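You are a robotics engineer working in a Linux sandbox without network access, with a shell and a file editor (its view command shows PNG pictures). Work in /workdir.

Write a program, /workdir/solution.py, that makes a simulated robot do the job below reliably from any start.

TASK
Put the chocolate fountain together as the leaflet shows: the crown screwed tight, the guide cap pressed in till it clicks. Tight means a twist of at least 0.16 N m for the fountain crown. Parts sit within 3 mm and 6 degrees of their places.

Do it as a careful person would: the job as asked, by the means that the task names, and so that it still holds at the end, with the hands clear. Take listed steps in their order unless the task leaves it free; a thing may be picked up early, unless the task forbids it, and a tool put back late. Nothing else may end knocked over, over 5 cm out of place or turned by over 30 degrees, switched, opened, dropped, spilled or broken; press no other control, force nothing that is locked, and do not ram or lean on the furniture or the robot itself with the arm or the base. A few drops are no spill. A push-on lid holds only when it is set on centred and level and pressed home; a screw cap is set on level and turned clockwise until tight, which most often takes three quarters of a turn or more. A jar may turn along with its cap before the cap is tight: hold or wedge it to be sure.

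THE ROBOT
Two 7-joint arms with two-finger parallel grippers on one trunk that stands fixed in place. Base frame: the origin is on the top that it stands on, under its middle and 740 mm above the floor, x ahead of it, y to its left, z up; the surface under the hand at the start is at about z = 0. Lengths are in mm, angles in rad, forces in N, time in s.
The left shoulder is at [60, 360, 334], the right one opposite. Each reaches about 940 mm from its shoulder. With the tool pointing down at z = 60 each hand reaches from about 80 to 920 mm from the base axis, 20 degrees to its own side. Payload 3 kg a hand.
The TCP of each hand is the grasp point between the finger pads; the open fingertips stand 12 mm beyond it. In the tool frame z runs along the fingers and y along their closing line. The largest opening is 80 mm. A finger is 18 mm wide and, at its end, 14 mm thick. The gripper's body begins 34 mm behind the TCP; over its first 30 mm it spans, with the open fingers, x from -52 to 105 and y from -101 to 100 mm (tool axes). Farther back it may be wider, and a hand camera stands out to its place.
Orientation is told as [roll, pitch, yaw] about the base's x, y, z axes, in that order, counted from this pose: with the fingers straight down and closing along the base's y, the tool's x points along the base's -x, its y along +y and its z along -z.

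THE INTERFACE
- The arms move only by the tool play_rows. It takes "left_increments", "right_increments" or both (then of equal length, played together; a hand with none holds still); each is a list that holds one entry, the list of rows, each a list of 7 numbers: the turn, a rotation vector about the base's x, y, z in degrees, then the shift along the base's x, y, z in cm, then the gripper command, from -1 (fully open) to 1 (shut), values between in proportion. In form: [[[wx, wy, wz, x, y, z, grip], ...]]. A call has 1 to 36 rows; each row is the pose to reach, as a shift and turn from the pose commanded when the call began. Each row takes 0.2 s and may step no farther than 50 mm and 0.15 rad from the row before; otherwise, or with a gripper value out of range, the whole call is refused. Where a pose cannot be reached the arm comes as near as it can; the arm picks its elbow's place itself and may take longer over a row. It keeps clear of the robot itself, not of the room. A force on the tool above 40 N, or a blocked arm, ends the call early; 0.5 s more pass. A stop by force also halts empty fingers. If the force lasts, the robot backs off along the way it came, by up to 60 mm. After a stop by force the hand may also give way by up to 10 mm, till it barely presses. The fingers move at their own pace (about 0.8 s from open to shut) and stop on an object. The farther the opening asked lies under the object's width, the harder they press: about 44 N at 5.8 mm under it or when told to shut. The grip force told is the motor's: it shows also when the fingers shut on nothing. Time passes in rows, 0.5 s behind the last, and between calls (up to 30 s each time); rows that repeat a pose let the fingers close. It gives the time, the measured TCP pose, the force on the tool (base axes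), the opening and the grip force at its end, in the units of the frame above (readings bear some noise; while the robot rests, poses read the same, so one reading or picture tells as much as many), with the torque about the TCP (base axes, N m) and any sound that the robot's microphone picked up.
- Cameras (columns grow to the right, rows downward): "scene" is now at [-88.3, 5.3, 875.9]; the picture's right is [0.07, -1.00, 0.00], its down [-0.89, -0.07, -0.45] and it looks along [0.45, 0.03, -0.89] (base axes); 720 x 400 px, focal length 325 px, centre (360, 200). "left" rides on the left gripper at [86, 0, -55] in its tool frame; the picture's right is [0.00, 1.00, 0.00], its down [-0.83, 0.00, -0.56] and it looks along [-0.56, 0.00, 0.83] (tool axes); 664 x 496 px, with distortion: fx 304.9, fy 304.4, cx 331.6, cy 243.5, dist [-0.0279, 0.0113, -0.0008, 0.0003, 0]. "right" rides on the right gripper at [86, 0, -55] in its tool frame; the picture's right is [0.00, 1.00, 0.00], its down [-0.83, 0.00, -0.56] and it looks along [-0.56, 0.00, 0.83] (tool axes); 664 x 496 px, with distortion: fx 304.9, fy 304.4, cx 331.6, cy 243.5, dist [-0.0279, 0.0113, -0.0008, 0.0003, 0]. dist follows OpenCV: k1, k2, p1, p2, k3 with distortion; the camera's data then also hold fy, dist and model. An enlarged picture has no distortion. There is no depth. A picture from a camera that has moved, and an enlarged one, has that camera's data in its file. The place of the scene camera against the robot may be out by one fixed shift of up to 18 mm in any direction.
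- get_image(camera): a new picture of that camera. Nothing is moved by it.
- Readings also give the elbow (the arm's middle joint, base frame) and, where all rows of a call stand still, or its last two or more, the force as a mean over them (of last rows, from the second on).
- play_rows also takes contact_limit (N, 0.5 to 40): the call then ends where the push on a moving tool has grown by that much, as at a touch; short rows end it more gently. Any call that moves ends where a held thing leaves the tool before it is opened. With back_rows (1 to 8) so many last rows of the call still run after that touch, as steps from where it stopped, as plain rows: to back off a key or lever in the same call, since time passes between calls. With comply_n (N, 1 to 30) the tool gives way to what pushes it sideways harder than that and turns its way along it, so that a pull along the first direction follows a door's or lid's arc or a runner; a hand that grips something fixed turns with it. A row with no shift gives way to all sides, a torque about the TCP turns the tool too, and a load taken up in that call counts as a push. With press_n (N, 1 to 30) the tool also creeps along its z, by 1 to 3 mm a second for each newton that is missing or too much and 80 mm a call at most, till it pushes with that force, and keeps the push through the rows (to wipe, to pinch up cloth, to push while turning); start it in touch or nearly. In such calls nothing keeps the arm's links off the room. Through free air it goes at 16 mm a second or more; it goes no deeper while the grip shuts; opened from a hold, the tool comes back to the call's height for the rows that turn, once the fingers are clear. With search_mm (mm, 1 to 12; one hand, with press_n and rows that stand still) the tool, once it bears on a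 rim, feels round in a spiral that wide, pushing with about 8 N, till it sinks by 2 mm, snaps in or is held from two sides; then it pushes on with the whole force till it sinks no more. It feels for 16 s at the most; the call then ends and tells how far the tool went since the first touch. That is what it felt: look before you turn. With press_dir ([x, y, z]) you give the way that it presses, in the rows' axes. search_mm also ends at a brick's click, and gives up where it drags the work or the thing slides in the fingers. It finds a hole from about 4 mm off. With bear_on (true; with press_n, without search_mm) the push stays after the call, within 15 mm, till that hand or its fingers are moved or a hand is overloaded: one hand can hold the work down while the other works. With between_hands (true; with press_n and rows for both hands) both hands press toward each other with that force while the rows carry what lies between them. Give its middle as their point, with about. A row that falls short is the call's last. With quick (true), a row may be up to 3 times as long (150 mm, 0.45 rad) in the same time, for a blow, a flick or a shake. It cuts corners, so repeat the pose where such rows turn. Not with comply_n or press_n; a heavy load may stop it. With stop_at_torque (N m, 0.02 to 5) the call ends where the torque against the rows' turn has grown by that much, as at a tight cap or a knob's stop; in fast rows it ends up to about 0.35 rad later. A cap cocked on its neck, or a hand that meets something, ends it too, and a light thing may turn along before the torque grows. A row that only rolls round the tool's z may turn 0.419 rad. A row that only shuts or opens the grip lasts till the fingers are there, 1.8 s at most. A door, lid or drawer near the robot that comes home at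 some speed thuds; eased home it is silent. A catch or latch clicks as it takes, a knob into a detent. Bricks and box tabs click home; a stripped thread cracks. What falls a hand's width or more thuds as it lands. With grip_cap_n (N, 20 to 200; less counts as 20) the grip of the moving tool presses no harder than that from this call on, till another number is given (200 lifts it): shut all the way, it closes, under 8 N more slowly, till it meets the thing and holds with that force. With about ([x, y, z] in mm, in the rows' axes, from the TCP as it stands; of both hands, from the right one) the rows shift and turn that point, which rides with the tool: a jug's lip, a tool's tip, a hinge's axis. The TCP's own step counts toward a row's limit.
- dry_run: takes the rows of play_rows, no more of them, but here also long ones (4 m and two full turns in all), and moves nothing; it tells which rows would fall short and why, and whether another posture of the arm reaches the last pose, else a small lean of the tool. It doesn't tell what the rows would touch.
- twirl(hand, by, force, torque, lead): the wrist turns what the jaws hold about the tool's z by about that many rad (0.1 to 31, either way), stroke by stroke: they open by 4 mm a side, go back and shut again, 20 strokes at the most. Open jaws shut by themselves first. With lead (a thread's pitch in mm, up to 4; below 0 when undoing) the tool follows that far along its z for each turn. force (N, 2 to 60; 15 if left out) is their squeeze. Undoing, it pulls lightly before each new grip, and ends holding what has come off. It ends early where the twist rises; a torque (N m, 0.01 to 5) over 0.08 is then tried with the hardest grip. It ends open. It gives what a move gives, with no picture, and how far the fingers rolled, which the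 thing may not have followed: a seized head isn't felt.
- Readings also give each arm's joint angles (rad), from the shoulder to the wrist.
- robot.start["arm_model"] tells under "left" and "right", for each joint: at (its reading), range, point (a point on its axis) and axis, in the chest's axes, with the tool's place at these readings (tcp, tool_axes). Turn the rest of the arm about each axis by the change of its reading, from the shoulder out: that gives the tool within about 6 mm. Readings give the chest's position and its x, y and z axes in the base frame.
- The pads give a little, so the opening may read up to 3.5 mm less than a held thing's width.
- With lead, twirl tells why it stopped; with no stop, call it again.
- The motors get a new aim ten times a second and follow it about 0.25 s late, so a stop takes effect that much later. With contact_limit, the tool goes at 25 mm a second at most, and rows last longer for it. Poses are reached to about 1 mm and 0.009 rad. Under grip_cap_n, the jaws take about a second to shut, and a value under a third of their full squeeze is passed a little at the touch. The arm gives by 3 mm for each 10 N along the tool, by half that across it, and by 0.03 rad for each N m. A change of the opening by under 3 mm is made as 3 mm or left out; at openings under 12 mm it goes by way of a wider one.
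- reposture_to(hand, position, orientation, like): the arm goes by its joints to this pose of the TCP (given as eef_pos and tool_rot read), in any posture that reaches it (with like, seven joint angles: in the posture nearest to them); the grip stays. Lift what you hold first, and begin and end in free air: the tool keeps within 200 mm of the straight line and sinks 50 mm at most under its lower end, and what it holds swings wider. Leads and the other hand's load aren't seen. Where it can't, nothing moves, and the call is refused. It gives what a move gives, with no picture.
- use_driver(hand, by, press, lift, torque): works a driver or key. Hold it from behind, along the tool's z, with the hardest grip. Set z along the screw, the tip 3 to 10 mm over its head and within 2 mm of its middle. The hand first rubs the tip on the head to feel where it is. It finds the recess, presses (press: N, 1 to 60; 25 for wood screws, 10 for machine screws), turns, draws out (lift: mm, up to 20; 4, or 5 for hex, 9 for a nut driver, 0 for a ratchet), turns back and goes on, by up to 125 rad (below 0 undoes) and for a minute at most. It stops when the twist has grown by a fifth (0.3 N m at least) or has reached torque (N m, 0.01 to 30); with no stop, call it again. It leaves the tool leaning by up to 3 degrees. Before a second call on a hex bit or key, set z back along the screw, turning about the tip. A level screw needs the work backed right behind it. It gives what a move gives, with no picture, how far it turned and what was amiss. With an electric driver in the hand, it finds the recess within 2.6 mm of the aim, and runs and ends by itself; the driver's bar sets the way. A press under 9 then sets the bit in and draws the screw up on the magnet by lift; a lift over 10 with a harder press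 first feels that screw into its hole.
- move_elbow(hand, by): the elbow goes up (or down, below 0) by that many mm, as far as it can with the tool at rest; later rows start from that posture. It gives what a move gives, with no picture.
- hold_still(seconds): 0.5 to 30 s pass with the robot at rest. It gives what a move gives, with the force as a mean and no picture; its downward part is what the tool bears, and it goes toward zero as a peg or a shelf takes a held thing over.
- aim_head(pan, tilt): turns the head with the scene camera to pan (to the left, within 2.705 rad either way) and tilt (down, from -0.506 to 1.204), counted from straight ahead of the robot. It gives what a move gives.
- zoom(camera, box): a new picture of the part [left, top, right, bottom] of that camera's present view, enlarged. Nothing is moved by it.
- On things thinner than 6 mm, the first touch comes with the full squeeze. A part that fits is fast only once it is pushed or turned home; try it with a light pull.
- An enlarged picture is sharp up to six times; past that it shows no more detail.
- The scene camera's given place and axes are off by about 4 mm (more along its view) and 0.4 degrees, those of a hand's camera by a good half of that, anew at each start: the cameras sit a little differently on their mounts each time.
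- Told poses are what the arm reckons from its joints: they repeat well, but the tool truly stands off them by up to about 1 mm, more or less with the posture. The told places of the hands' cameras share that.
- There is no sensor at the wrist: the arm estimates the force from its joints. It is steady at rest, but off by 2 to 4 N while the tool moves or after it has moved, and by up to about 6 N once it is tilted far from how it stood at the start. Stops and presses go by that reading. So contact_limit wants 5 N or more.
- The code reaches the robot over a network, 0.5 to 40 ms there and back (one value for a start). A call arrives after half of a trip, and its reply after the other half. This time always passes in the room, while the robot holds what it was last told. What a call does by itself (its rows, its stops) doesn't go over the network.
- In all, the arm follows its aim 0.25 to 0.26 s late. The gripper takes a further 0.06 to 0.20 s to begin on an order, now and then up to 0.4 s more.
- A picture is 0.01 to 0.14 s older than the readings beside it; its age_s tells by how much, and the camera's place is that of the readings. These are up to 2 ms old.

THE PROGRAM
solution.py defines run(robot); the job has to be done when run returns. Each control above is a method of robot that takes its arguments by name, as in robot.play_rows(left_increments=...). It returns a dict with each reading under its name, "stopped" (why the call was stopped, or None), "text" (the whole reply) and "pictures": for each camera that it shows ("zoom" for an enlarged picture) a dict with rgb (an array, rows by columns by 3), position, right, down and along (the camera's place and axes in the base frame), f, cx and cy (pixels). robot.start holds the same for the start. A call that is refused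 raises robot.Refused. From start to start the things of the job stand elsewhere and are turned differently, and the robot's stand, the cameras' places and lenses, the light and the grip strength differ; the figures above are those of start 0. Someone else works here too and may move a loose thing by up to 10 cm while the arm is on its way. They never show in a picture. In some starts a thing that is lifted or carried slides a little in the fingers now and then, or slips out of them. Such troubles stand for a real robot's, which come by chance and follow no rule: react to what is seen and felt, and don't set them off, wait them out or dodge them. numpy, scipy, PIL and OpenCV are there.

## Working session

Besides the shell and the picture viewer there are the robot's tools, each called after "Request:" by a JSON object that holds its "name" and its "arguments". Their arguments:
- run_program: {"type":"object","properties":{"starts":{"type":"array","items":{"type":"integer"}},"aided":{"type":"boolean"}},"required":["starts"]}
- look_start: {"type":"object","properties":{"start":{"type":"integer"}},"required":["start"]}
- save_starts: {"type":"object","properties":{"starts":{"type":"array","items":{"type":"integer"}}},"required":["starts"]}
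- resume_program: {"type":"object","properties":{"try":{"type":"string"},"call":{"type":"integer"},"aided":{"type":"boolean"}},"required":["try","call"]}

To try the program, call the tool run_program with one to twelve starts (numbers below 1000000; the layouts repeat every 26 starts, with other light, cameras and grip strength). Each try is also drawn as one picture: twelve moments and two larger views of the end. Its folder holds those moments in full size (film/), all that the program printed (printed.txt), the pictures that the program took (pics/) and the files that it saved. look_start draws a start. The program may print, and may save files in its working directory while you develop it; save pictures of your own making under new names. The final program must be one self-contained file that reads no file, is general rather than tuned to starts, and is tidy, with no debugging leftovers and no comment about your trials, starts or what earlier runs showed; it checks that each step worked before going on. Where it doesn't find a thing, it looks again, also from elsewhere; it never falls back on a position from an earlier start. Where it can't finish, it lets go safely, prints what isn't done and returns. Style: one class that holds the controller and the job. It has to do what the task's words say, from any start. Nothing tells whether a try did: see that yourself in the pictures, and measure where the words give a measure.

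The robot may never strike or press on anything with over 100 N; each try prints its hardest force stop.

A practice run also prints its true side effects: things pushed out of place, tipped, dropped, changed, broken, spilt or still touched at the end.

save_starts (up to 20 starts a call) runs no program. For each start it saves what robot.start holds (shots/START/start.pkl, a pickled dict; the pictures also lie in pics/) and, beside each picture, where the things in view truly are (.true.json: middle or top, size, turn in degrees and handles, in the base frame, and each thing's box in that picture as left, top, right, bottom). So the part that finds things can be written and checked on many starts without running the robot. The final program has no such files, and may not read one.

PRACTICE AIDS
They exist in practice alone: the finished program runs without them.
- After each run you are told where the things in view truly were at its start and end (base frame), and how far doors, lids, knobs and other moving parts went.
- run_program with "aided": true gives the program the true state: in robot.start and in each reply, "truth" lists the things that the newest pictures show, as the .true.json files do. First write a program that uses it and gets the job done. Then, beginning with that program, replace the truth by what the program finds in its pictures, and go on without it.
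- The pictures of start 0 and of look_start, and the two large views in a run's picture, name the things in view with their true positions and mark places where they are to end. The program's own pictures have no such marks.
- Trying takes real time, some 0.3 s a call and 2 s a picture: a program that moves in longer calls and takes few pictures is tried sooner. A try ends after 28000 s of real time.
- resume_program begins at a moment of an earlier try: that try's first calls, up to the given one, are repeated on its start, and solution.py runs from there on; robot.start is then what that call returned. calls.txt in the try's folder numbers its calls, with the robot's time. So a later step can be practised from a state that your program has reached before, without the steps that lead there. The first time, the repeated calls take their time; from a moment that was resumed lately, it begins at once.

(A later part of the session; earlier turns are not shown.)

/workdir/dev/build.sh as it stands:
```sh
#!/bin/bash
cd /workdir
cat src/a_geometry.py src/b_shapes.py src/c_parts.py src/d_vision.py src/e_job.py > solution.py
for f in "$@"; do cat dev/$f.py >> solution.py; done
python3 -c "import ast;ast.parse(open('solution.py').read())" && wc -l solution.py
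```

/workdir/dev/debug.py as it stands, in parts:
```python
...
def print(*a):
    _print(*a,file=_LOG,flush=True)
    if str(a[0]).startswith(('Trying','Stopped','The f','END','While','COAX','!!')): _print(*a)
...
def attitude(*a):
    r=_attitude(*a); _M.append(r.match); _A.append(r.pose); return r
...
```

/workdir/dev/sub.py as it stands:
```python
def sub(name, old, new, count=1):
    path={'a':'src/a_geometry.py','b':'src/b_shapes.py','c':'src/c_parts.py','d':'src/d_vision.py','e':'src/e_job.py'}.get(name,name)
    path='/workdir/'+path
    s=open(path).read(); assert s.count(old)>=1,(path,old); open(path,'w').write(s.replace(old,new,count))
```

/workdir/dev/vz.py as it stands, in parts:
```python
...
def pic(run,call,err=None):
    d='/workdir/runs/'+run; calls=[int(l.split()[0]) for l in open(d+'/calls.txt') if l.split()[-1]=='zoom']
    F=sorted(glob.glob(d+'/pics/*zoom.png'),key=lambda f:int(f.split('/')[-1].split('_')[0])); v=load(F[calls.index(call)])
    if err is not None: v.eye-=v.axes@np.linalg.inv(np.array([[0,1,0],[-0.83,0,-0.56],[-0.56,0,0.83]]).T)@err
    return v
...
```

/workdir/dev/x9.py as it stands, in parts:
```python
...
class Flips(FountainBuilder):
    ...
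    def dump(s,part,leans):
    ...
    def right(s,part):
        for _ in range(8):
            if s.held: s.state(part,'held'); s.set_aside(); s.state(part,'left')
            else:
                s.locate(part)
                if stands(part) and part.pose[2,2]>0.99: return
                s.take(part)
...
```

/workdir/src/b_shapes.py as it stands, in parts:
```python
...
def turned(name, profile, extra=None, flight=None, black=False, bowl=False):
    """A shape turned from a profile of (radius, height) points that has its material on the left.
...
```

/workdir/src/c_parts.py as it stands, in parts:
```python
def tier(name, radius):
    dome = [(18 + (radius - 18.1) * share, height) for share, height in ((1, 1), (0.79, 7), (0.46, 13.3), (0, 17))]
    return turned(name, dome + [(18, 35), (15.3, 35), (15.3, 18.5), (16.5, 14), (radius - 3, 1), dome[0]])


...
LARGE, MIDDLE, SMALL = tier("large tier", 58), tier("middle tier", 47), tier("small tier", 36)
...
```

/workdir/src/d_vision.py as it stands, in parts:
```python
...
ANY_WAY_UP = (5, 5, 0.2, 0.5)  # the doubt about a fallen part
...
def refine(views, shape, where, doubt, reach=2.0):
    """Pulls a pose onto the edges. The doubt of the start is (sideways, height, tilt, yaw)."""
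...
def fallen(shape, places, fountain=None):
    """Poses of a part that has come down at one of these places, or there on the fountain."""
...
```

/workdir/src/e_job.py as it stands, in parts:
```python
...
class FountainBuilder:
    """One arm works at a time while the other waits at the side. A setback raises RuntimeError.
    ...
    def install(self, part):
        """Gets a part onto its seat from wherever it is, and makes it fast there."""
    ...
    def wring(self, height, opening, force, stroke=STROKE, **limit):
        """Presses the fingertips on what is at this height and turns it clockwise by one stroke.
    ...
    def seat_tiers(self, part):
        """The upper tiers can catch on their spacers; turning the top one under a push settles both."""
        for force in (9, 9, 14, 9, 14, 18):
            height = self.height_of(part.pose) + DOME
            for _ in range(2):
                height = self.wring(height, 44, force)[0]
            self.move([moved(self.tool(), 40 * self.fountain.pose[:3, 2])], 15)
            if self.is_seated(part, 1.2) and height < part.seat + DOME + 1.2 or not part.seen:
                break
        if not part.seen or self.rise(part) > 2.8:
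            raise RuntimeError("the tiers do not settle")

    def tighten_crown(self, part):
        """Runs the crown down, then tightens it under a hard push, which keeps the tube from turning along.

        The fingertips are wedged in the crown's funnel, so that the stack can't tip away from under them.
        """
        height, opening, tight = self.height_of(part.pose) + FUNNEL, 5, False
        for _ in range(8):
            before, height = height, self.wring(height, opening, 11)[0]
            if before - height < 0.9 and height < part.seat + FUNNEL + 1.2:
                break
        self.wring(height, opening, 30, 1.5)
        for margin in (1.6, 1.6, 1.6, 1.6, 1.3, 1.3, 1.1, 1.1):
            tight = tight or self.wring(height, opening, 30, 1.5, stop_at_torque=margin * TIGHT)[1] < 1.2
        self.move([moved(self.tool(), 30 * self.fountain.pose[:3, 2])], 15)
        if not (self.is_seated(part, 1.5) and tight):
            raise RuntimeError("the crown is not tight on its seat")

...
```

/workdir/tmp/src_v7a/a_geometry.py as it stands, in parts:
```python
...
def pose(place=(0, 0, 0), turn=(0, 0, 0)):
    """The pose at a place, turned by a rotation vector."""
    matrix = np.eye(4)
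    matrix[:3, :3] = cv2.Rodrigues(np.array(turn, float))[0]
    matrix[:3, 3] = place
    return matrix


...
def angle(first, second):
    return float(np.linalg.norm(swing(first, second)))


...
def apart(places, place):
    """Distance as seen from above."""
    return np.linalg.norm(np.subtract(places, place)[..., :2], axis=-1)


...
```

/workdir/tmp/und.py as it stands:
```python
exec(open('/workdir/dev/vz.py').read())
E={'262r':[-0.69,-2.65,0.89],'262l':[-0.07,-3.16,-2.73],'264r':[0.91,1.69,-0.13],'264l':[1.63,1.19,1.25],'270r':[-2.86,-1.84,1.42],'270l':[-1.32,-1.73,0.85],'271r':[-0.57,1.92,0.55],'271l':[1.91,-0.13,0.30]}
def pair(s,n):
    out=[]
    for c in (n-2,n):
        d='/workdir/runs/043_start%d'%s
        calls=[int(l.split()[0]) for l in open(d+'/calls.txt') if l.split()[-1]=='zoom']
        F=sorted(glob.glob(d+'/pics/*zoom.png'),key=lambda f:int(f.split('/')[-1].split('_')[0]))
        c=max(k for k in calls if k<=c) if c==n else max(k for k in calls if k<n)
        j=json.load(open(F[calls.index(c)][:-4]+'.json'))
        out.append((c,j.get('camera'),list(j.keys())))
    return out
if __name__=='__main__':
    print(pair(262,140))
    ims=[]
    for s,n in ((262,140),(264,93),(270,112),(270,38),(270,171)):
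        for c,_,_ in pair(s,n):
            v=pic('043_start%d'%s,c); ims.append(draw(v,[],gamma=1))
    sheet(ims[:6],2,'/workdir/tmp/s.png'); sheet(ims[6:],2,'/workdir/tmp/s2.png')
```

```bash
cd /workdir; export OMP_NUM_THREADS=1; cat > tmp/und3.py <<'EOF'
__name__='x'
exec(open('/workdir/tmp/und.py').read())
import re
def fixed(s,n,h): return [pic('043_start%d'%s,c,np.array(E['%d%s'%(s,h)])) for c,_,_ in pair(s,n)]
def variant(k,radius):
    dome = [(18 + (radius - 18.1) * share, height) for share, height in ((1, 1), (0.79, 7), (0.46, 13.3), (0, 17))]
    w=radius-18.1
    under={0:[(15.3, 18.5), (16.5, 14), (radius - 3, 1)],
           1:[(15.3,19),(16.2,17),(18+0.55*w,11.5)],
           2:[(15.3,19),(16.2,17),(18+0.55*w,11),(radius-0.1,0)],
           3:[(15.3,20),(16.2,17.5),(18+0.55*w,11.5)],
           4:[(15.3,20),(16.2,17),(18+0.55*w,11),(radius-0.1,0)],
           5:[(15.3,20),(16.2,17),(18+0.55*w,11),(radius-0.3,0.3)]}[k]
    return turned('t',dome+[(18,35),(15.3,35)]+under+[dome[0]])
K=range(6)
VAR={(k,r):variant(k,r) for k in K for r in (36,47,58)}
RAD={'small':36,'middle':47,'large':58}
def tilted(pl,tilt,shape,V):
    return attitude(V,shape,fallen(shape,[np.array([pl[0],pl[1],12.])]))
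print('overturned')
for s,n,h,r,mid in [(262,140,'l',36,(569,79)),(262,196,'l',36,(569,78)),(270,112,'r',36,(542,-302)),(271,122,'l',36,(572,0)),(264,93,'r',36,(500,137)),(264,146,'l',36,(500,136)),(270,38,'r',47,(512,-357)),(262,58,'l',47,(500,126)),(270,171,'l',58,(567,122))]:
    V=fixed(s,n,h); w=tilted(mid,0,VAR[0,r],V).pose
    F=[refine(V,VAR[k,r],w,ANY_WAY_UP) for k in K]
    print(s,n,r,' '.join('%.2f/%.1f/%.0f'%(f.match,f.pose[2,3],np.degrees(angle(f.pose[:3,2],Z))) for f in F))
print('upright')
for run in ('041_start216','041_start219','041_start249','041_start211'):
    L=open('/workdir/runs/%s/log.txt'%run).read().split('\n')
    err={l.split()[2]:np.array(l.split('[')[1][:-1].split(),float) for l in L if l.startswith('lens error')}
    for l in L:
        m=re.match(r'(inspect|hold|seat \S+) #(\d+) t\d+ (\w+) tier \[(.*?)\] tilt (\S+).*m\[(.*?)\]\s+ERR \[(.*?)\]',l)
        if not m: continue
        pl=np.array(m[4].split(),float); r=RAD[m[3]]
        try: opts=[(refine([v],VAR[0,r],pose(pl),(1,2,0.01,0.1),0.8),v) for v in (pic(run,int(m[2]),e) for e in err.values())]
        except ValueError: continue
        f0,v=min(opts,key=lambda o:np.linalg.norm(o[0].pose[:3,3]-pl))
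        F=[refine([v],VAR[k,r],f0.pose,(1,2,0.01,0.1),0.8) for k in K]
        print(run[-3:],m[1][:7].ljust(8),r,m[6],' '.join('%.2f/%+.1f/%.1f'%(f.match,f.pose[2,3]-F[0].pose[2,3],apart(f.pose[:3,3],F[0].pose[:3,3])) for f in F))
EOF
python3 tmp/und3.py
```

```text
overturned
262 140 36 0.54/48.1/180 0.69/48.0/180 0.94/47.0/180 0.84/48.0/180 0.92/47.1/180 0.79/47.6/179
262 196 36 0.55/48.1/179 0.76/48.1/179 0.95/47.2/180 0.84/48.1/179 0.94/47.3/180 0.81/47.8/180
270 112 36 0.62/48.2/180 0.78/48.1/179 0.92/47.3/180 0.89/48.2/180 0.92/47.3/180 0.82/47.9/180
271 122 36 0.56/48.3/180 0.76/48.2/180 0.97/47.2/180 0.88/48.2/180 0.96/47.2/180 0.88/47.8/179
264 93 36 0.56/44.0/117 0.62/44.0/117 0.75/44.7/118 0.64/44.0/117 0.75/44.7/118 0.67/44.9/118
264 146 36 0.54/45.4/119 0.68/45.3/118 0.85/44.9/118 0.71/45.3/118 0.86/44.9/118 0.76/45.3/118
270 38 47 0.73/48.7/132 0.73/48.6/132 0.90/48.4/131 0.77/48.7/132 0.90/48.4/131 0.81/48.7/131
262 58 47 0.66/49.3/131 0.72/49.4/131 0.82/48.7/131 0.71/49.3/131 0.81/48.7/131 0.69/49.1/131
270 171 58 0.84/48.2/180 0.85/48.2/180 0.97/47.2/180 0.91/48.2/180 0.96/47.2/180 0.93/47.8/180
upright
216 inspect  58 0.88 0.88/+0.0/0.0 0.93/-0.0/0.0 0.93/-0.1/0.1 0.92/-0.0/0.0 0.93/-0.1/0.1 0.93/-0.0/0.0
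216 hold     58 0.86 0.79/+0.0/0.0 0.82/-0.0/0.0 0.84/-0.0/0.0 0.78/-0.0/0.0 0.84/-0.0/0.0 0.81/+0.0/0.0
216 seat 0.  58 0.90 0.71/+0.0/0.0 0.70/+0.0/0.0 0.73/-0.1/0.1 0.71/+0.0/0.0 0.74/-0.1/0.1 0.70/+0.0/0.0
216 inspect  47 0.86 0.86/+0.0/0.0 0.92/-0.0/0.0 0.92/-0.1/0.1 0.90/-0.0/0.0 0.92/-0.1/0.1 0.91/+0.0/0.0
216 inspect  47 0.87 0.86/+0.0/0.0 0.92/+0.0/0.0 0.93/-0.1/0.1 0.92/-0.0/0.0 0.93/-0.1/0.1 0.93/+0.0/0.0
216 hold     47 0.86 0.79/+0.0/0.0 0.81/+0.0/0.0 0.82/-0.0/0.1 0.82/-0.0/0.0 0.82/-0.0/0.1 0.84/+0.0/0.0
216 seat 0.  47 0.88 0.70/+0.0/0.0 0.69/-0.1/0.1 0.71/-0.1/0.1 0.68/-0.1/0.1 0.71/-0.1/0.1 0.72/+0.2/0.2
216 inspect  36 0.84 0.84/+0.0/0.0 0.87/-0.0/0.0 0.86/-0.2/0.3 0.87/-0.0/0.0 0.85/-0.2/0.3 0.85/+0.1/0.1
216 hold     36 0.74 0.70/+0.0/0.0 0.72/+0.0/0.0 0.78/+0.0/0.1 0.70/+0.0/0.0 0.78/+0.0/0.1 0.79/+0.2/0.5
216 seat 2.  36 0.79 0.69/+0.0/0.0 0.71/+0.0/0.0 0.75/+0.2/0.3 0.68/+0.0/0.0 0.75/+0.2/0.3 0.68/+0.3/0.4
216 seat 0.  36 0.81 0.71/+0.0/0.0 0.73/-0.0/0.0 0.77/-0.1/0.1 0.72/-0.0/0.0 0.77/-0.1/0.1 0.77/+0.2/0.3
219 inspect  58 0.87 0.87/+0.0/0.0 0.92/-0.0/0.0 0.93/-0.1/0.0 0.87/-0.0/0.0 0.93/-0.1/0.0 0.92/-0.0/0.0
219 hold     58 0.88 0.80/+0.0/0.0 0.81/+0.0/0.0 0.82/-0.0/0.0 0.80/-0.0/0.0 0.82/-0.0/0.0 0.83/+0.0/0.0
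219 seat 0.  58 0.93 0.74/+0.0/0.0 0.74/-0.0/0.0 0.77/-0.1/0.1 0.73/+0.0/0.0 0.78/-0.1/0.1 0.74/-0.0/0.0
219 inspect  47 0.86 0.86/+0.0/0.0 0.92/-0.0/0.0 0.93/-0.1/0.1 0.90/-0.0/0.0 0.92/-0.1/0.1 0.92/-0.0/0.0
219 hold     47 0.81 0.74/+0.0/0.0 0.77/+0.0/0.0 0.81/+0.0/0.0 0.76/+0.0/0.0 0.81/+0.0/0.0 0.76/+0.0/0.0
219 seat -0  47 0.83 0.66/+0.0/0.0 0.66/+0.0/0.0 0.72/+0.1/0.1 0.66/+0.0/0.0 0.72/+0.1/0.1 0.68/-0.1/0.1
219 inspect  36 0.83 0.83/+0.0/0.0 0.89/+0.0/0.0 0.89/+0.0/0.0 0.93/+0.0/0.1 0.89/+0.0/0.0 0.92/+0.1/0.1
219 hold     36 0.85 0.81/+0.0/0.0 0.78/-0.0/0.0 0.85/+0.0/0.1 0.78/+0.0/0.0 0.85/+0.0/0.1 0.82/+0.1/0.3
219 seat -0  36 0.85 0.72/+0.0/0.0 0.70/+0.0/0.0 0.77/+0.1/0.1 0.71/+0.0/0.0 0.77/+0.0/0.1 0.80/+0.3/0.7
219 seat -0  36 0.80 0.72/+0.0/0.0 0.69/+0.1/0.1 0.74/-0.0/0.1 0.70/+0.1/0.1 0.74/-0.0/0.1 0.76/+0.3/0.5
249 inspect  47 0.89 0.33/+0.0/0.0 0.34/-0.1/0.1 0.32/-0.3/0.1 0.33/-0.2/0.1 0.33/-0.3/0.1 0.34/-0.1/0.1
249 inspect  47 0.94 0.46/+0.0/0.0 0.73/-0.2/0.3 0.97/-0.5/0.4 0.77/-0.4/0.3 0.97/-0.5/0.4 0.82/-0.4/0.4
249 inspect  47 0.91 0.41/+0.0/0.0 0.43/-0.2/0.0 0.44/-0.2/0.1 0.43/-0.2/0.0 0.43/-0.3/0.0 0.43/-0.2/0.0
249 inspect  58 0.88 0.87/+0.0/0.0 0.91/-0.0/0.0 0.92/-0.1/0.0 0.91/-0.0/0.0 0.92/-0.1/0.0 0.91/-0.0/0.0
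249 inspect  58 0.89 0.88/+0.0/0.0 0.48/+0.1/0.2 0.93/-0.1/0.0 0.38/+0.4/0.4 0.92/-0.1/0.0 0.32/+0.4/0.6
249 inspect  58 0.89 0.88/+0.0/0.0 0.92/-0.1/0.0 0.93/-0.1/0.0 0.89/-0.0/0.0 0.92/-0.1/0.0 0.49/+0.2/0.3
249 inspect  58 0.88 0.88/+0.0/0.0 0.93/-0.0/0.0 0.94/-0.0/0.0 0.91/-0.0/0.0 0.94/-0.0/0.0 0.93/-0.0/0.0
249 hold     58 0.89 0.81/+0.0/0.0 0.84/+0.0/0.0 0.84/-0.0/0.1 0.84/-0.0/0.0 0.84/-0.0/0.1 0.84/+0.0/0.0
249 inspect  58 0.92 0.92/+0.0/0.0 0.96/+0.0/0.0 0.97/-0.0/0.1 0.96/+0.0/0.0 0.97/-0.0/0.1 0.96/+0.0/0.0
249 hold     58 0.90 0.46/+0.0/0.0 0.46/-0.0/0.1 0.48/-0.1/0.1 0.47/-0.0/0.0 0.48/-0.1/0.1 0.48/-0.0/0.0
249 seat -0  58 0.93 0.33/+0.0/0.0 0.35/+0.3/0.1 0.32/-0.1/0.2 0.34/+0.3/0.2 0.37/+0.2/0.4 0.33/+0.2/0.2
249 inspect  47 0.19 0.12/+0.0/0.0 0.12/+0.1/0.0 0.14/-0.1/0.2 0.13/-0.1/0.1 0.14/-0.3/0.2 0.13/-0.4/0.1
249 inspect  47 0.90 0.90/+0.0/0.0 0.95/+0.0/0.0 0.96/-0.0/0.1 0.95/-0.0/0.0 0.96/-0.0/0.1 0.95/+0.0/0.0
249 hold     47 0.86 0.36/+0.0/0.0 0.35/-0.2/0.2 0.34/-0.1/0.1 0.36/-0.2/0.3 0.33/-0.1/0.1 0.34/+0.1/0.3
249 seat -0  47 0.92 0.27/+0.0/0.0 0.27/-0.0/0.0 0.25/-0.2/0.2 0.27/-0.0/0.0 0.25/-0.2/0.2 0.26/-0.0/0.1
249 inspect  36 0.86 0.85/+0.0/0.0 0.89/-0.0/0.1 0.90/+0.0/0.1 0.95/+0.0/0.1 0.90/-0.0/0.1 0.94/+0.2/0.3
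249 hold     36 0.84 0.33/+0.0/0.0 0.32/-0.1/0.1 0.30/-0.1/0.2 0.32/-0.0/0.1 0.29/-0.1/0.2 0.31/-0.1/0.2
249 seat 0.  36 0.87 0.38/+0.0/0.0 0.36/+0.6/0.4 0.32/+0.3/0.2 0.36/+0.3/0.3 0.33/+0.4/0.2 0.34/+0.4/0.3
249 seat -0  36 0.77 0.45/+0.0/0.0 0.45/-0.1/0.1 0.45/+0.0/0.2 0.43/-0.1/0.2 0.46/-0.1/0.2 0.47/-0.1/0.2
211 inspect  58 0.90 0.90/+0.0/0.0 0.95/+0.0/0.0 0.95/-0.0/0.0 0.93/-0.0/0.0 0.95/-0.0/0.0 0.94/-0.0/0.0
211 hold     58 0.82 0.76/+0.0/0.0 0.78/+0.0/0.0 0.82/+0.0/0.1 0.77/-0.0/0.0 0.81/+0.0/0.1 0.77/+0.0/0.0
211 seat -0  58 0.94 0.74/+0.0/0.0 0.74/+0.0/0.0 0.78/-0.1/0.1 0.74/+0.0/0.0 0.78/-0.1/0.1 0.74/+0.0/0.0
211 inspect  47 0.84 0.84/+0.0/0.0 0.90/-0.0/0.0 0.90/-0.0/0.0 0.87/-0.0/0.0 0.90/-0.0/0.0 0.90/-0.0/0.0
211 hold     47 0.87 0.79/+0.0/0.0 0.81/+0.0/0.0 0.84/+0.0/0.0 0.80/-0.0/0.0 0.84/+0.0/0.0 0.81/+0.0/0.0
211 seat -0  47 0.85 0.70/+0.0/0.0 0.71/+0.0/0.0 0.69/-0.0/0.0 0.71/-0.0/0.0 0.70/-0.0/0.0 0.73/-0.0/0.0
211 inspect  36 0.83 0.83/+0.0/0.0 0.90/-0.0/0.1 0.85/-0.1/0.2 0.89/-0.0/0.1 0.85/-0.1/0.2 0.88/+0.1/0.1
211 hold     36 0.76 0.70/+0.0/0.0 0.70/+0.0/0.0 0.80/+0.0/0.1 0.68/+0.0/0.0 0.80/+0.0/0.1 0.82/+0.2/0.4
211 seat -1  36 0.74 0.68/+0.0/0.0 0.68/-0.0/0.0 0.74/+0.1/0.1 0.66/-0.0/0.0 0.74/+0.1/0.1 0.77/+0.4/0.6
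211 seat -0  36 0.80 0.72/+0.0/0.0 0.73/+0.0/0.0 0.79/-0.0/0.1 0.72/+0.0/0.0 0.79/-0.1/0.1 0.79/+0.1/0.2
```

```bash
cd /workdir; export OMP_NUM_THREADS=1; cp -r src tmp/src_v7b; cat > tmp/ed.py <<'EOF'
exec(open('/workdir/dev/sub.py').read())
sub('c','''    return turned(name, dome + [(18, 35), (15.3, 35), (15.3, 18.5), (16.5, 14), (radius - 3, 1), dome[0]])
''','''    underside = [(16.2, 17), (18 + (radius - 18.1) * 0.55, 11), (radius - 0.1, 0)]
    return turned(name, dome + [(18, 35), (15.3, 35), (15.3, 19)] + underside + dome[:1])
''')
sub('e','''        self.wring(height, opening, 30, 1.5)
        for margin''','''        for _ in range(2):
            self.wring(height, opening, 30, 1.5)
        for margin''')
EOF
python3 tmp/ed.py; dev/build.sh; sed -n 1,200p dev/mock.py
```

```text
1444 solution.py
# kinematic stand-in: checks row limits, reach, clearance, sim time on all layouts.  usage: mock.py [fall] layouts
import pickle,sys,json,glob,time
exec(''.join(open(f'/workdir/src/{n}.py').read() for n in ('a_geometry','b_shapes','c_parts','d_vision','e_job')))
FALL='fall' in sys.argv; MOVE='move' in sys.argv; FAILS=[]
def truth(s):
    T={}
    for f in glob.glob(f'/workdir/shots/{s%26}/pics/*.true.json'):
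        for t in json.load(open(f))['things']: T[(t['name'],tuple(t['centre']))]=t
    return list(T.values())
class Fake:
    class Refused(Exception): pass
    def __init__(s,n): s.start=pickle.load(open(f'/workdir/shots/{n}/start.pkl','rb')); s.t=0; s.worst=(99,''); s.strain=(0,''); s.calls=0; s.dry=0; s.chk=0
    def reposture_to(s,hand,position,orientation,like):
        s.t+=4; s.b.log.append('U'); return {'stopped':None,'text':'',hand+'_eef_pos':np.array(position),hand+'_tool_rot':orientation}
    def dry_run(s,**k):
        s.dry+=1; assert len(list(k.values())[0][0])<=36; return {'text':'every row is in reach'}
    def play_rows(s,contact_limit=None,press_n=None,stop_at_torque=None,**k):
        c0=time.process_time()
        b=s.b; (key,(rows,)),=k.items(); h=b.arm.name; assert key.startswith(h) and len(rows)<=36; rows=rows[:1] if stop_at_torque else rows
        T0=last=b.tool(); s.calls+=1; s.t+=0.5+0.2*len(rows)
        for r in rows:
            T=moved(T0,np.array(r[3:6])*10,np.radians(r[:3])); w=turn_between(last,T); d=np.linalg.norm((T-last)[:3,3])
            assert d<=50 and (np.linalg.norm(w)<=0.15 or (d<1e-6 and np.linalg.norm(w)<0.419)),(d,w)
            st=strain(b.arm,T); s.strain=max(s.strain,(round(st,1),b.parts[0].shape.name if b.parts else '',h,tuple(T[:3,3].round())))
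            if b.fountain.pose is not None and b.parts and np.linalg.norm((T-b.fountain.pose)[:2,3])>35:
                body=np.vstack([HAND,skeleton(b.held.shape,b.hold)]) if b.held and skeleton(b.held.shape,T@b.hold)[:,2].min()>25 and not contact_limit and d>12 else HAND
                s.worst=min(s.worst,(round(b.room(b.arm,T,b.gap(),getattr(b,'target',b.parts[0]),body)),b.parts[0].shape.name,h,tuple(T[:3,3].round())))
            last=T
        if press_n and len(rows)==5 and not getattr(b,'spinning',0): last=moved(last,-3*b.fountain.pose[:3,2])
        if press_n and len(rows)>10 and b.parts[0].shape is CROWN: last=moved(last,-min(1.56,max(0,b.height_of(last)-231))*b.fountain.pose[:3,2])
        gap=(1-rows[-1][6])*40
        if gap==0 and b.parts: gap=(b.held or getattr(b,'target',b.parts[0])).width
        R=Rotation.from_matrix(last[:3,:3]@DOWN[:3,:3].T).as_euler('xyz'); s.chk+=time.process_time()-c0
        return {'stopped':None,'text':'heard: snap',h+'_eef_pos':last[:3,3],h+'_tool_rot':R,h+'_finger_gap':gap,h+'_force':[0,0,0]}
class Mock(FountainBuilder):
    def survey(s):
        for s.arm in s.arms: s.park()
        T=truth(s.n); B=[t for t in T if 'board' in t['name']][0]; s.board=pose((*B['centre'][:2],12),Z*np.radians(B['yaw']))
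        L=[t for t in T if 'leaflet' in t['name']]
        s.fixtures=[(LEAFLET,pose((*L[0]['centre'][:2],0),Z*np.radians(L[0]['yaw'])) if L else s.board@pose((0,280,-12)))]
        for th in [s.fountain]+s.parts:
            t=[t for t in T if th.shape.name in t['name'] and t['size'][0]<200][0]; T.remove(t)
            u=apply(np.linalg.inv(s.board),t['centre']); out=s.board[:3,:3]@(X*np.sign(u[0]) if abs(u[0])-390>abs(u[1])-150 else Y*np.sign(u[1]))
            P=pose(t['centre'],np.cross(Z,out)*np.radians(t['tilt']))@pose(-Z*th.shape.height/2,Z*np.radians(t['yaw']))
            if t['tilt']<2: P[2,3]=12
            th.pose,th.seen=P,True
        if FALL: s.fixtures.append((PEG,s.parts[1].pose))
    def install(s,part):
        if MOVE and not hasattr(part,'fell') and part.shape is not AUGER:
            part.fell=True; sh=part.shape
            for _ in range(500):
                p=part.pose[:3,3]+round_about_z(rng.uniform(0,7,1))[0][0]*rng.uniform(50,100)
                ring=s.grounded(p+sh.radius*round_about_z(np.arange(8)*0.785)[0])[:,2]
                if s.from_things(p[None]*(1,1,0),part)[0]>sh.radius+8 and ring.min()==ring.max() and s.from_trunk(p[None])[0]>sh.radius+20: part.pose=pose(s.grounded(p[None])[0]); break
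        if FALL and not hasattr(part,'fell') and (is_tier(part.shape) or 'tiers' not in sys.argv):
            part.fell=True; sh=part.shape; inpan=rng.random()<0.3 and len(s.parts)>5
            for _ in range(200):
                p=s.fountain.pose[:3,3]+round_about_z(rng.uniform(0,7,1))[0][0]*(rng.uniform(30,45) if inpan else rng.uniform(90,250))
                if inpan or s.from_things(p[None],part)[0]>bulk(sh)+3 and s.grounded(p[None])[0,2]>0: break
            G=fallen(sh,s.grounded(p[None]),s.fountain if inpan else None); want={'drive coupling':(80,),'spacer':(90,),'crown':(80,180),'guide cap':(105,180)}.get(sh.name,(92,) if slender(sh) else (np.degrees(np.arctan2(35,18-sh.radius)),)*1 if (inpan:=inpan) is False and rng.random()<0.5 else (180,) if not inpan else (25,))
            G=[g for g in G if min(abs(np.degrees(angle(g[:3,2],Z))-w) for w in want)<1]
            part.pose=G[rng.integers(len(G))]; s.log.append('\n   %s%s T%.0f:'%(sh.name,' PAN'*inpan,np.degrees(angle(part.pose[:3,2],Z))))
        try: FountainBuilder.install(s,part)
        except RuntimeError as e:
            if not (FALL or MOVE): raise
            s.log.append(part.shape.name)
            s.log.append('FAILED '+str(e)[:12]+' at %s r%.0f free %.0f'%(middle(part.shape,part.pose).round(),np.linalg.norm((middle(part.shape,part.pose)-s.fountain.pose[:3,3])[:2]),s.from_things(middle(part.shape,part.pose)[None],part)[0])); FAILS.append(pickle.dumps((s.n,[p.pose for p in s.parts],s.fountain.pose))); s.held=None; s.back_off()
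    def look(s,*a,**k): s.pics+=1
    def take_stock(s,*a): pass
    def inspect(s,t,*a,**k): s.pics+=1; t.exact=True; return 1
    def examine(s,t,g,e):
        s.turn_to(g[:3,3]); p=middle(t.shape,g)
        for roll in (0.9,-0.9): s.travel(s.viewpoint(p,p[2]+bulk(t.shape)+70,0,roll),80)
        return True
    def inspect_hold(s): s.pics+=1; return True
    def inspect_top(s,located): s.pics+=1; return True
    def calibrate(s):
        FountainBuilder.calibrate(s); s.arm.lens_error=np.zeros(3)
    def close_ups(s,part,where,slack): s.pics+=1; s.ret=where if part.shape is not CROWN or s.cr else moved(where,6*Z); s.cr|=part.shape is CROWN; return s
    def take(s,part):
        s.target=part; FountainBuilder.take(s,part); s.log.append('WAY'*(part is not s.parts[0])+s.arm.name[0].upper()+'*'*int(abs(s.hold[1,2])>0.1)+('%.0f'%(10*angle(s.hold[:3,2],-Z)) if angle(s.hold[:3,2],-Z)>0.1 else '')+('!%.0f'%r if (r:=s.room(s.arm,moved(s.tool(),-40*Z),part.width+18))<14 else ''))
    def set_aside(s):
        p=s.held; FountainBuilder.set_aside(s); tilt=angle(p.pose[:3,2],Z); s.log.append('>'+str(p.pose[:2,3].round().astype(int))+('t%.1f'%tilt if tilt>0.05 else ''))
        if tilt<(1.8 if is_tier(p.shape) and angle(s.hold[:3,2],-Z)>2 else 0.8): p.pose=pose((*p.pose[:2,3],12))
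        else:
            G=fallen(p.shape,s.grounded(middle(p.shape,p.pose)[None])); G=[g for g in G if 1.3<angle(g[:3,2],Z)<(2.5 if is_tier(p.shape) else 1.9)]; p.pose=min(G,key=lambda g:angle(g[:3,2],p.pose[:3,2]))
def measure(b,*a): return Record(pose=b.ret,match=1)
for n in [int(a) for a in sys.argv[1:] if a.isdigit()]:
    rng=np.random.default_rng(n); N=n; n%=26; c0=time.process_time()
    f=Fake(n); b=Mock(f); f.b=b; b.n=n; b.pics=0; b.log=[]; b.cr=False; b.width=0
    import io,contextlib; o=io.StringIO()
    with contextlib.redirect_stdout(o): b.run()
    print(N,'t%.0f cpu%.0f dry%d'%(f.t,time.process_time()-c0-f.chk,f.dry),' '.join(b.log),'| room',*f.worst[:3],[int(x) for x in f.worst[3]],'| strain',*f.strain[:3],[int(x) for x in f.strain[3]],'' if 'together' in o.getvalue() and 'again' not in o.getvalue() else o.getvalue()[:300],flush=True)
```

```bash
cd /workdir; export OMP_NUM_THREADS=1; (timeout 500 python3 dev/mock.py 0 4 15 14 6 19 21 > tmp/m1.txt 2>&1 &) ; timeout 500 python3 dev/mock.py fall tiers 2 7 9 > tmp/m2.txt 2>&1; sleep 5; cat tmp/m1.txt tmp/m2.txt
```

```text
0 t369 cpu6 dry2 R R R R R R R R R R | room 12 middle tier right [392, -38, 275] | strain 1.3 small tier right [441, -29, 252] 
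4 t397 cpu7 dry0 R R R L R R L L L L | room 12 middle tier right [453, -2, 275] | strain 1.3 small tier left [495, -30, 252] 
15 t442 cpu7 dry2 R R R L >[425 281] R R R R R R L >[505 225] R | room 12 middle tier right [655, -217, 272] | strain 1.3 small tier right [661, -267, 248] 
14 t426 cpu13 dry25 R5 >[ 375 -216]t0.1 R L L1 L L L L5 >[576 261] L L L L | room 12 middle tier left [363, 15, 275] | strain 2.3 drive coupling right [362, -237, 159] 
2 t495 cpu15 dry17 R R L 
   large tier PAN T25: L R 
   middle tier T180: L*23 >[426 204]t1.2 U L R1!12 
   small tier T180: L*25 >[427 179]t1.7 U L L L | room 12 middle tier left [408, 276, 90] | strain 3.0 small tier left [449, -269, 109] 
7 t502 cpu13 dry19 R R R 
   large tier T180: R*21 >[ 465 -344]t1.0 U R R 
   middle tier T180: R*23 >[ 458 -356]t1.2 U R R 
   small tier T117: R*25 >[ 583 -333]t1.7 U R L L | room 12 middle tier right [536, -59, 275] | strain 1.3 small tier right [499, -25, 252] 
9 t492 cpu10 dry22 R R R 
   large tier T180: R*21 >[ 493 -319]t1.0 U R R 
   middle tier T180: R*23 >[ 541 -305]t1.2 U R R 
   small tier T180: R*25 >[ 571 -338]t1.7 U R L L | room 12 middle tier right [470, -85, 275] | strain 2.7 large tier right [421, -369, 101] 
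```

```bash
cd /workdir; cat dev/x9.py; cat dev/x6.py; sed -n 80,100p dev/debug.py; cat tmp/m1.txt | tail -3
```

```text
# scratch: drop each tier on its back, then set it upright again
class Flips(FountainBuilder):
    def state(s,part,tag):
        s.call('zoom',camera=s.arm.name,box=[4,4,660,492])
        print('!! %s #%d'%(tag,s.n),[(t['name'][:5],t['centre'],t['tilt']) for t in s.lastT if part.shape.name in t['name']],'gap',s.gap())
    def dump(s,part,leans):
        s.take(part); place=part.pose[:3,3].copy(); opts=[]
        spots=apply(s.board,box((-300,-70,0),(300,70,0),35)); free=s.from_things(spots+20*Z)
        cost=np.array([effort(s.arm,p) for p in spots])-np.minimum(free,130)/15
        for k in np.argsort(cost)[:8]:
            for lean in leans:
                for roll in (-1.57,1.57,0,-0.8,0.8):
                    for sign in (-1,1):
                        a=stance(s.arm,pose(spots[k]),185,roll); way=[a@pose(turn=Y*sign*lean*x) for x in (0,0.25,0.5,0.75,1)]
                        room=min(s.room(s.arm,w,60) for w in way); span=np.linalg.norm(wrist_of(s.arm,way[-1])-s.arm.shoulder)
                        if room>20 and 330<span<650: opts.append((cost[k]-lean,way))
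        for c,way in sorted(opts,key=lambda o:o[0])[:40]:
            if 'fall short' not in s.call('dry_run',**s.rows(s.arm,s.tool(),arc(s.arm,s.tool(),way[0])[2::3]+way))['text']: break
        else: raise RuntimeError('no way to dump')
        s.travel(way[0]); s.follow(way[1:],rest=2); s.held=None; s.set_opening(80); s.follow(way[::-1][1:],rest=1)
        part.pose=pose(s.grounded(way[0][None,:3,3])[0]); part.seen=False; s.state(part,'DUMPED %.2f'%angle(way[-1][:3,2],-Z))
    def right(s,part):
        for _ in range(8):
            if s.held: s.state(part,'held'); s.set_aside(); s.state(part,'left')
            else:
                s.locate(part)
                if stands(part) and part.pose[2,2]>0.99: return
                s.take(part)
    def assemble(s):
        if not hasattr(s,'todo'): s.todo=[s.parts[k] for k in (5,7,3)]; s.dumped=False
        leans=(1.9,)
        while s.todo:
            if not s.dumped: s.dump(s.todo[0],leans); s.dumped=True
            s.right(s.todo[0]); s.state(s.todo.pop(0),'RIGHTED'); s.dumped=False
    def persist(s,action,tries): FountainBuilder.persist(s,action,min(tries,6))
def run(robot): Flips(robot).run()

# scratch: the whole job, with some parts let go of in mid-carry
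class Drops(FountainBuilder):
    P=0.3; SEED=0
    def aim(s,part,above):
        if not hasattr(s,'rng'): s.rng=np.random.default_rng(s.SEED+int(abs(s.robot.start['left_eef_pos'][0])*10))
        if not hasattr(part,'tested'): part.tested=True; s.inject=s.rng.random()<s.P
        FountainBuilder.aim(s,part,above)
    def move(s,way,step=45):
        if not (getattr(s,'inject',0) and s.held): return FountainBuilder.move(s,way,step)
        s.inject=False; poses=[s.tool()]
        for g in way:
            last=poses[-1]; sh,tu=(g-last)[:3,3],turn_between(last,g); n=1+int(max(np.linalg.norm(sh)/45,np.linalg.norm(tu)/0.14))
            poses+=[moved(last,sh*x,tu*x) for x in np.arange(1,n+1)/n]
        poses=poses[:35]; at=int(s.rng.uniform(0.25,0.95)*len(poses)); o=poses[0]; poses=(poses+poses[-1:]*2)[:at+4]
        rows=[[*np.degrees(turn_between(o,w)),*(w-o)[:3,3]/10,1 if i<at else -1] for i,w in enumerate(poses[1:37])]
        s.call('play_rows',**{s.arm.name+'_increments':[np.array(rows).tolist()]}); s.arm.opening=80
        print('!! DROP #%d'%s.n,s.held.shape.name,'row %d'%at,'from',_f(poses[at+1][:3,3],0),'base',_f(s.fountain.pose[:2,3],0))
        s.lose_part()
def run(robot): Drops(robot).run()
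        try: _Base.run(s)
        finally: print('END #%d t%.0f real %.0f'%(s.n,s.readings['time'],_time.time()-s.t0))
_M=[0]; _measure=measure
def measure(*a):
    r=_measure(*a); _M.append(r.match); return r
_A=[None]; _attitude=attitude
def attitude(*a):
    r=_attitude(*a); _M.append(r.match); _A.append(r.pose); return r
_search=search
def search(views,shape,guesses,shifts,doubt,cropped=True):
    r=_search(views,shape,guesses,shifts,doubt,cropped)
    if doubt is ANY_WAY_UP and not cropped: print('   rummage',shape.name,len(guesses),'q %.2f'%r.quality,_f(middle(shape,r.pose),0),'tilt %.0f'%np.degrees(angle(r.pose[:3,2],Z)))
    return r
15 t442 cpu7 dry2 R R R L >[425 281] R R R R R R L >[505 225] R | room 12 middle tier right [655, -217, 272] | strain 1.3 small tier right [661, -267, 248] 
14 t426 cpu13 dry25 R5 >[ 375 -216]t0.1 R L L1 L L L L5 >[576 261] L L L L | room 12 middle tier left [363, 15, 275] | strain 2.3 drive coupling right [362, -237, 159] 
6 t438 cpu16 dry23 R5 >[ 624 -189]t0.1 R R1!13 R L R5!4 >[ 473 -374] R R R L L L | room 4 spacer right [381, -32, 30] | strain 1.3 small tier left [504, -29, 252] 
```

```bash
cd /workdir; python3 - <<'EOF'
s=open('dev/x9.py').read()
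s=s[:s.index('    def right(s,part):')]+'''    def install(s,part):
        if part.shape is SMALL and not hasattr(part,'dumped'):
            part.dumped=True
            try: s.dump(part,(1.9,))
            except RuntimeError as e:
                if 'no way' not in str(e): raise
                print('!! no dump')
            else: raise RuntimeError('dumped')
        FountainBuilder.install(s,part)
def run(robot): Flips(robot).run()
'''
open('dev/x10.py','w').write(s)
EOF
dev/build.sh debug x10
```

```text
1568 solution.py
```

Request:
{"name": "run_program", "arguments": {"starts": [262,264,270,271], "aided": true}}

```text
start 262: the program ran to its end; ended at 647 s after 363 calls; force stops 0; side effects: none; picture: runs/044_start262/film.png
truly, at the start (base frame, mm): fountain base middle [448.0, -23.0, 55.0], turned 87.0 degrees; drive coupling middle [639.0, -58.0, 25.0], turned -56.0 degrees; white auger middle [435.0, -230.0, 77.0], turned 90.0 degrees; riser tube middle [379.0, -304.0, 86.0], turned 107.0 degrees; large tier middle [413.0, 276.0, 30.0], turned 14.0 degrees; black spacer middle [588.0, -384.0, 22.0], turned 113.0 degrees; middle tier middle [440.0, 129.0, 30.0], turned 4.0 degrees; black spacer middle [453.0, -156.0, 22.0], turned -81.0 degrees; small tier middle [641.0, 59.0, 30.0], turned 64.0 degrees; fountain crown middle [560.0, 235.0, 25.0], turned 90.0 degrees; guide cap middle [572.0, 305.0, 27.0], turned -92.0 degrees; fountain board middle [505.0, -30.0, 12.0], turned 90.0 degrees; fountain leaflet middle [227.0, -82.0, 133.0], turned 90.0 degrees
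truly, at the end (base frame, mm): fountain base middle [448.0, -23.0, 55.0], turned 87.0 degrees; drive coupling middle [448.0, -24.0, 97.0], turned -93.0 degrees; large tier middle [448.0, -24.0, 116.0], turned -169.0 degrees; middle tier middle [448.0, -24.0, 154.0], turned 69.0 degrees; black spacer middle [448.0, -24.0, 182.0], turned -33.0 degrees; small tier middle [448.0, -24.0, 192.0], turned 25.0 degrees; fountain crown middle [448.0, -24.0, 224.0], turned -99.0 degrees; guide cap middle [448.0, -24.0, 237.0], turned -127.0 degrees
!! #184 thud
!! DUMPED 1.90 #186 [('small', [535.0, -332.0, 36.0], 118)] gap 79.8
Trying again: dumped.
!! examine True at [534 -332 36] -> #196 t375 small tier [519.4 -337.0 44.6] tilt 118.2 yaw -127.6 m[0.91]  ERR [-0.9 -0.4 0.3] tilt 118.0
!! examine True at [534 -332 36] -> #204 t391 small tier [519.3 -336.9 44.8] tilt 118.2 yaw -127.7 m[0.89]  ERR [-0.9 -0.3 0.5] tilt 118.0
!! set aside #210 small tier lean 1.25
The fountain is together: the crown is tight and the cap has clicked.
END #363 t647 real 3126

start 264: the program ran to its end; ended at 620 s after 363 calls; force stops 0; side effects: none; picture: runs/044_start264/film.png
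truly, at the start (base frame, mm): fountain base middle [495.0, -30.0, 55.0], turned 90.0 degrees; drive coupling middle [555.0, -165.0, 25.0], turned 90.0 degrees; white auger middle [435.0, -230.0, 77.0], turned 90.0 degrees; riser tube middle [465.0, -390.0, 86.0], turned 175.0 degrees; large tier middle [424.0, 319.0, 30.0], turned -103.0 degrees; black spacer middle [629.0, -183.0, 22.0], turned -45.0 degrees; middle tier middle [430.0, 135.0, 30.0], turned 90.0 degrees; black spacer middle [388.0, -192.0, 22.0], turned -84.0 degrees; small tier middle [589.0, 156.0, 30.0], turned 93.0 degrees; fountain crown middle [560.0, 235.0, 25.0], turned 90.0 degrees; guide cap middle [547.0, 334.0, 27.0], turned 98.0 degrees; fountain board middle [505.0, -30.0, 12.0], turned 90.0 degrees; fountain leaflet middle [221.0, -65.0, 133.0], turned 90.0 degrees
truly, at the end (base frame, mm): fountain base middle [495.0, -30.0, 55.0], turned 90.0 degrees; large tier middle [496.0, -29.0, 116.0], turned 87.0 degrees; black spacer middle [495.0, -30.0, 182.0], turned 58.0 degrees; middle tier middle [496.0, -30.0, 154.0], turned 88.0 degrees; small tier middle [495.0, -30.0, 192.0], turned -3.0 degrees; fountain crown middle [496.0, -30.0, 224.0], turned -60.0 degrees; guide cap middle [496.0, -30.0, 237.0], turned 52.0 degrees
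!! #183 thud
!! DUMPED 1.90 #185 [('small', [567.0, -322.0, 30.0], 180)] gap 80.1
Trying again: dumped.
!! examine True at [567 -323 29] -> #193 t347 small tier [566.9 -322.7 46.9] tilt 179.9 yaw -0.0 m[0.93]  ERR [-0.1 -0.7 -0.6] tilt 180.0
!! examine True at [567 -323 30] -> #200 t364 small tier [566.9 -322.6 46.9] tilt 179.8 yaw 0.0 m[0.89]  ERR [-0.1 -0.5 -0.6] tilt 180.0
!! set aside #205 small tier lean 2.52
The fountain is together: the crown is tight and the cap has clicked.
END #363 t620 real 3056

start 270: the program ran to its end; ended at 650 s after 368 calls; force stops 0; side effects: none; picture: runs/044_start270/film.png
truly, at the start (base frame, mm): fountain base middle [463.0, -37.0, 55.0], turned -169.0 degrees; drive coupling middle [625.0, -106.0, 25.0], turned -46.0 degrees; white auger middle [426.0, -243.0, 77.0], turned 90.0 degrees; riser tube middle [378.0, -429.0, 86.0], turned 109.0 degrees; large tier middle [417.0, 326.0, 30.0], turned 64.0 degrees; black spacer middle [629.0, -244.0, 22.0], turned -154.0 degrees; middle tier middle [399.0, 142.0, 30.0], turned -91.0 degrees; black spacer middle [554.0, -187.0, 22.0], turned -72.0 degrees; small tier middle [620.0, 78.0, 30.0], turned -77.0 degrees; fountain crown middle [565.0, 197.0, 25.0], turned 133.0 degrees; guide cap middle [554.0, 313.0, 27.0], turned -92.0 degrees; fountain board middle [497.0, -43.0, 12.0], turned 90.0 degrees; fountain leaflet middle [192.0, 4.0, 133.0], turned 85.0 degrees
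truly, at the end (base frame, mm): fountain base middle [463.0, -37.0, 55.0], turned -169.0 degrees; drive coupling middle [464.0, -37.0, 97.0], turned -79.0 degrees; large tier middle [463.0, -37.0, 116.0], turned 143.0 degrees; black spacer middle [463.0, -37.0, 182.0], turned 179.0 degrees; middle tier middle [462.0, -37.0, 154.0], turned 179.0 degrees; small tier middle [463.0, -37.0, 192.0], turned -63.0 degrees; fountain crown middle [463.0, -37.0, 224.0], turned -141.0 degrees; guide cap middle [463.0, -37.0, 237.0], turned -136.0 degrees
!! #179 thud
!! DUMPED 1.90 #181 [('small', [592.0, -376.0, 36.0], 118)] gap 79.7
Trying again: dumped.
!! examine False at [755 -456 39] -> #189 t345 small tier [755.0 -462.1 44.7] tilt 117.6 yaw -180.0 m[0.32]  ERR [147.5 -85.9 0.6] tilt 118.0
!! examine True at [590 -379 35] -> #193 t365 small tier [603.0 -387.1 44.3] tilt 118.2 yaw 83.1 m[0.83]  ERR [-0.2 -0.5 0.0] tilt 118.0
!! examine True at [592 -377 36] -> #202 t382 small tier [603.0 -387.4 44.6] tilt 118.2 yaw 83.1 m[0.83]  ERR [-0.2 -0.8 0.3] tilt 118.0
!! set aside #209 small tier lean 1.25
The fountain is together: the crown is tight and the cap has clicked.
END #368 t650 real 3247

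start 271: the program ran to its end; ended at 643 s after 378 calls; force stops 0; side effects: none; picture: runs/044_start271/film.png
truly, at the start (base frame, mm): fountain base middle [431.0, -103.0, 55.0], turned 99.0 degrees; drive coupling middle [638.0, -101.0, 25.0], turned 2.0 degrees; white auger middle [435.0, -230.0, 77.0], turned 90.0 degrees; riser tube middle [614.0, -196.0, 86.0], turned -49.0 degrees; large tier middle [440.0, 270.0, 30.0], turned 90.0 degrees; black spacer middle [577.0, -410.0, 22.0], turned 24.0 degrees; middle tier middle [460.0, 114.0, 30.0], turned -93.0 degrees; black spacer middle [391.0, -384.0, 22.0], turned 170.0 degrees; small tier middle [624.0, 318.0, 30.0], turned -122.0 degrees; fountain crown middle [566.0, 219.0, 25.0], turned -121.0 degrees; guide cap middle [545.0, 315.0, 27.0], turned 90.0 degrees; fountain board middle [505.0, -30.0, 12.0], turned 90.0 degrees; fountain leaflet middle [200.0, 54.0, 133.0], turned 95.0 degrees
truly, at the end (base frame, mm): fountain base middle [431.0, -103.0, 55.0], turned 99.0 degrees; drive coupling middle [431.0, -103.0, 97.0], turned 8.0 degrees; large tier middle [430.0, -103.0, 116.0], turned -94.0 degrees; black spacer middle [431.0, -104.0, 182.0], turned 72.0 degrees; middle tier middle [430.0, -103.0, 154.0], turned -139.0 degrees; small tier middle [431.0, -104.0, 192.0], turned 70.0 degrees; fountain crown middle [431.0, -103.0, 224.0], turned 23.0 degrees; guide cap middle [431.0, -103.0, 237.0], turned 36.0 degrees
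!! #179 thud
!! DUMPED 1.90 #181 [('small', [476.0, 115.0, 36.0], 117)] gap 79.8
Trying again: dumped.
!! examine True at [475 117 35] -> #189 t331 small tier [491.0 119.0 43.5] tilt 117.4 yaw -129.0 m[0.84]  ERR [-0.3 1.1 -0.5] tilt 117.0
!! examine True at [476 116 36] -> #202 t360 small tier [491.0 119.1 43.4] tilt 117.4 yaw -129.0 m[0.84]  ERR [-0.2 1.1 -0.6] tilt 117.0
!! set aside #211 small tier lean 1.25
Trying again: the crown is not where it was.
!! #271 stopped in row 6 (left hand): the held thing left the tool; the commanded pose is now the measured one
Trying again: the crown slipped out.
The fountain is together: the crown is tight and the cap has clicked.
END #378 t642 real 3168
```

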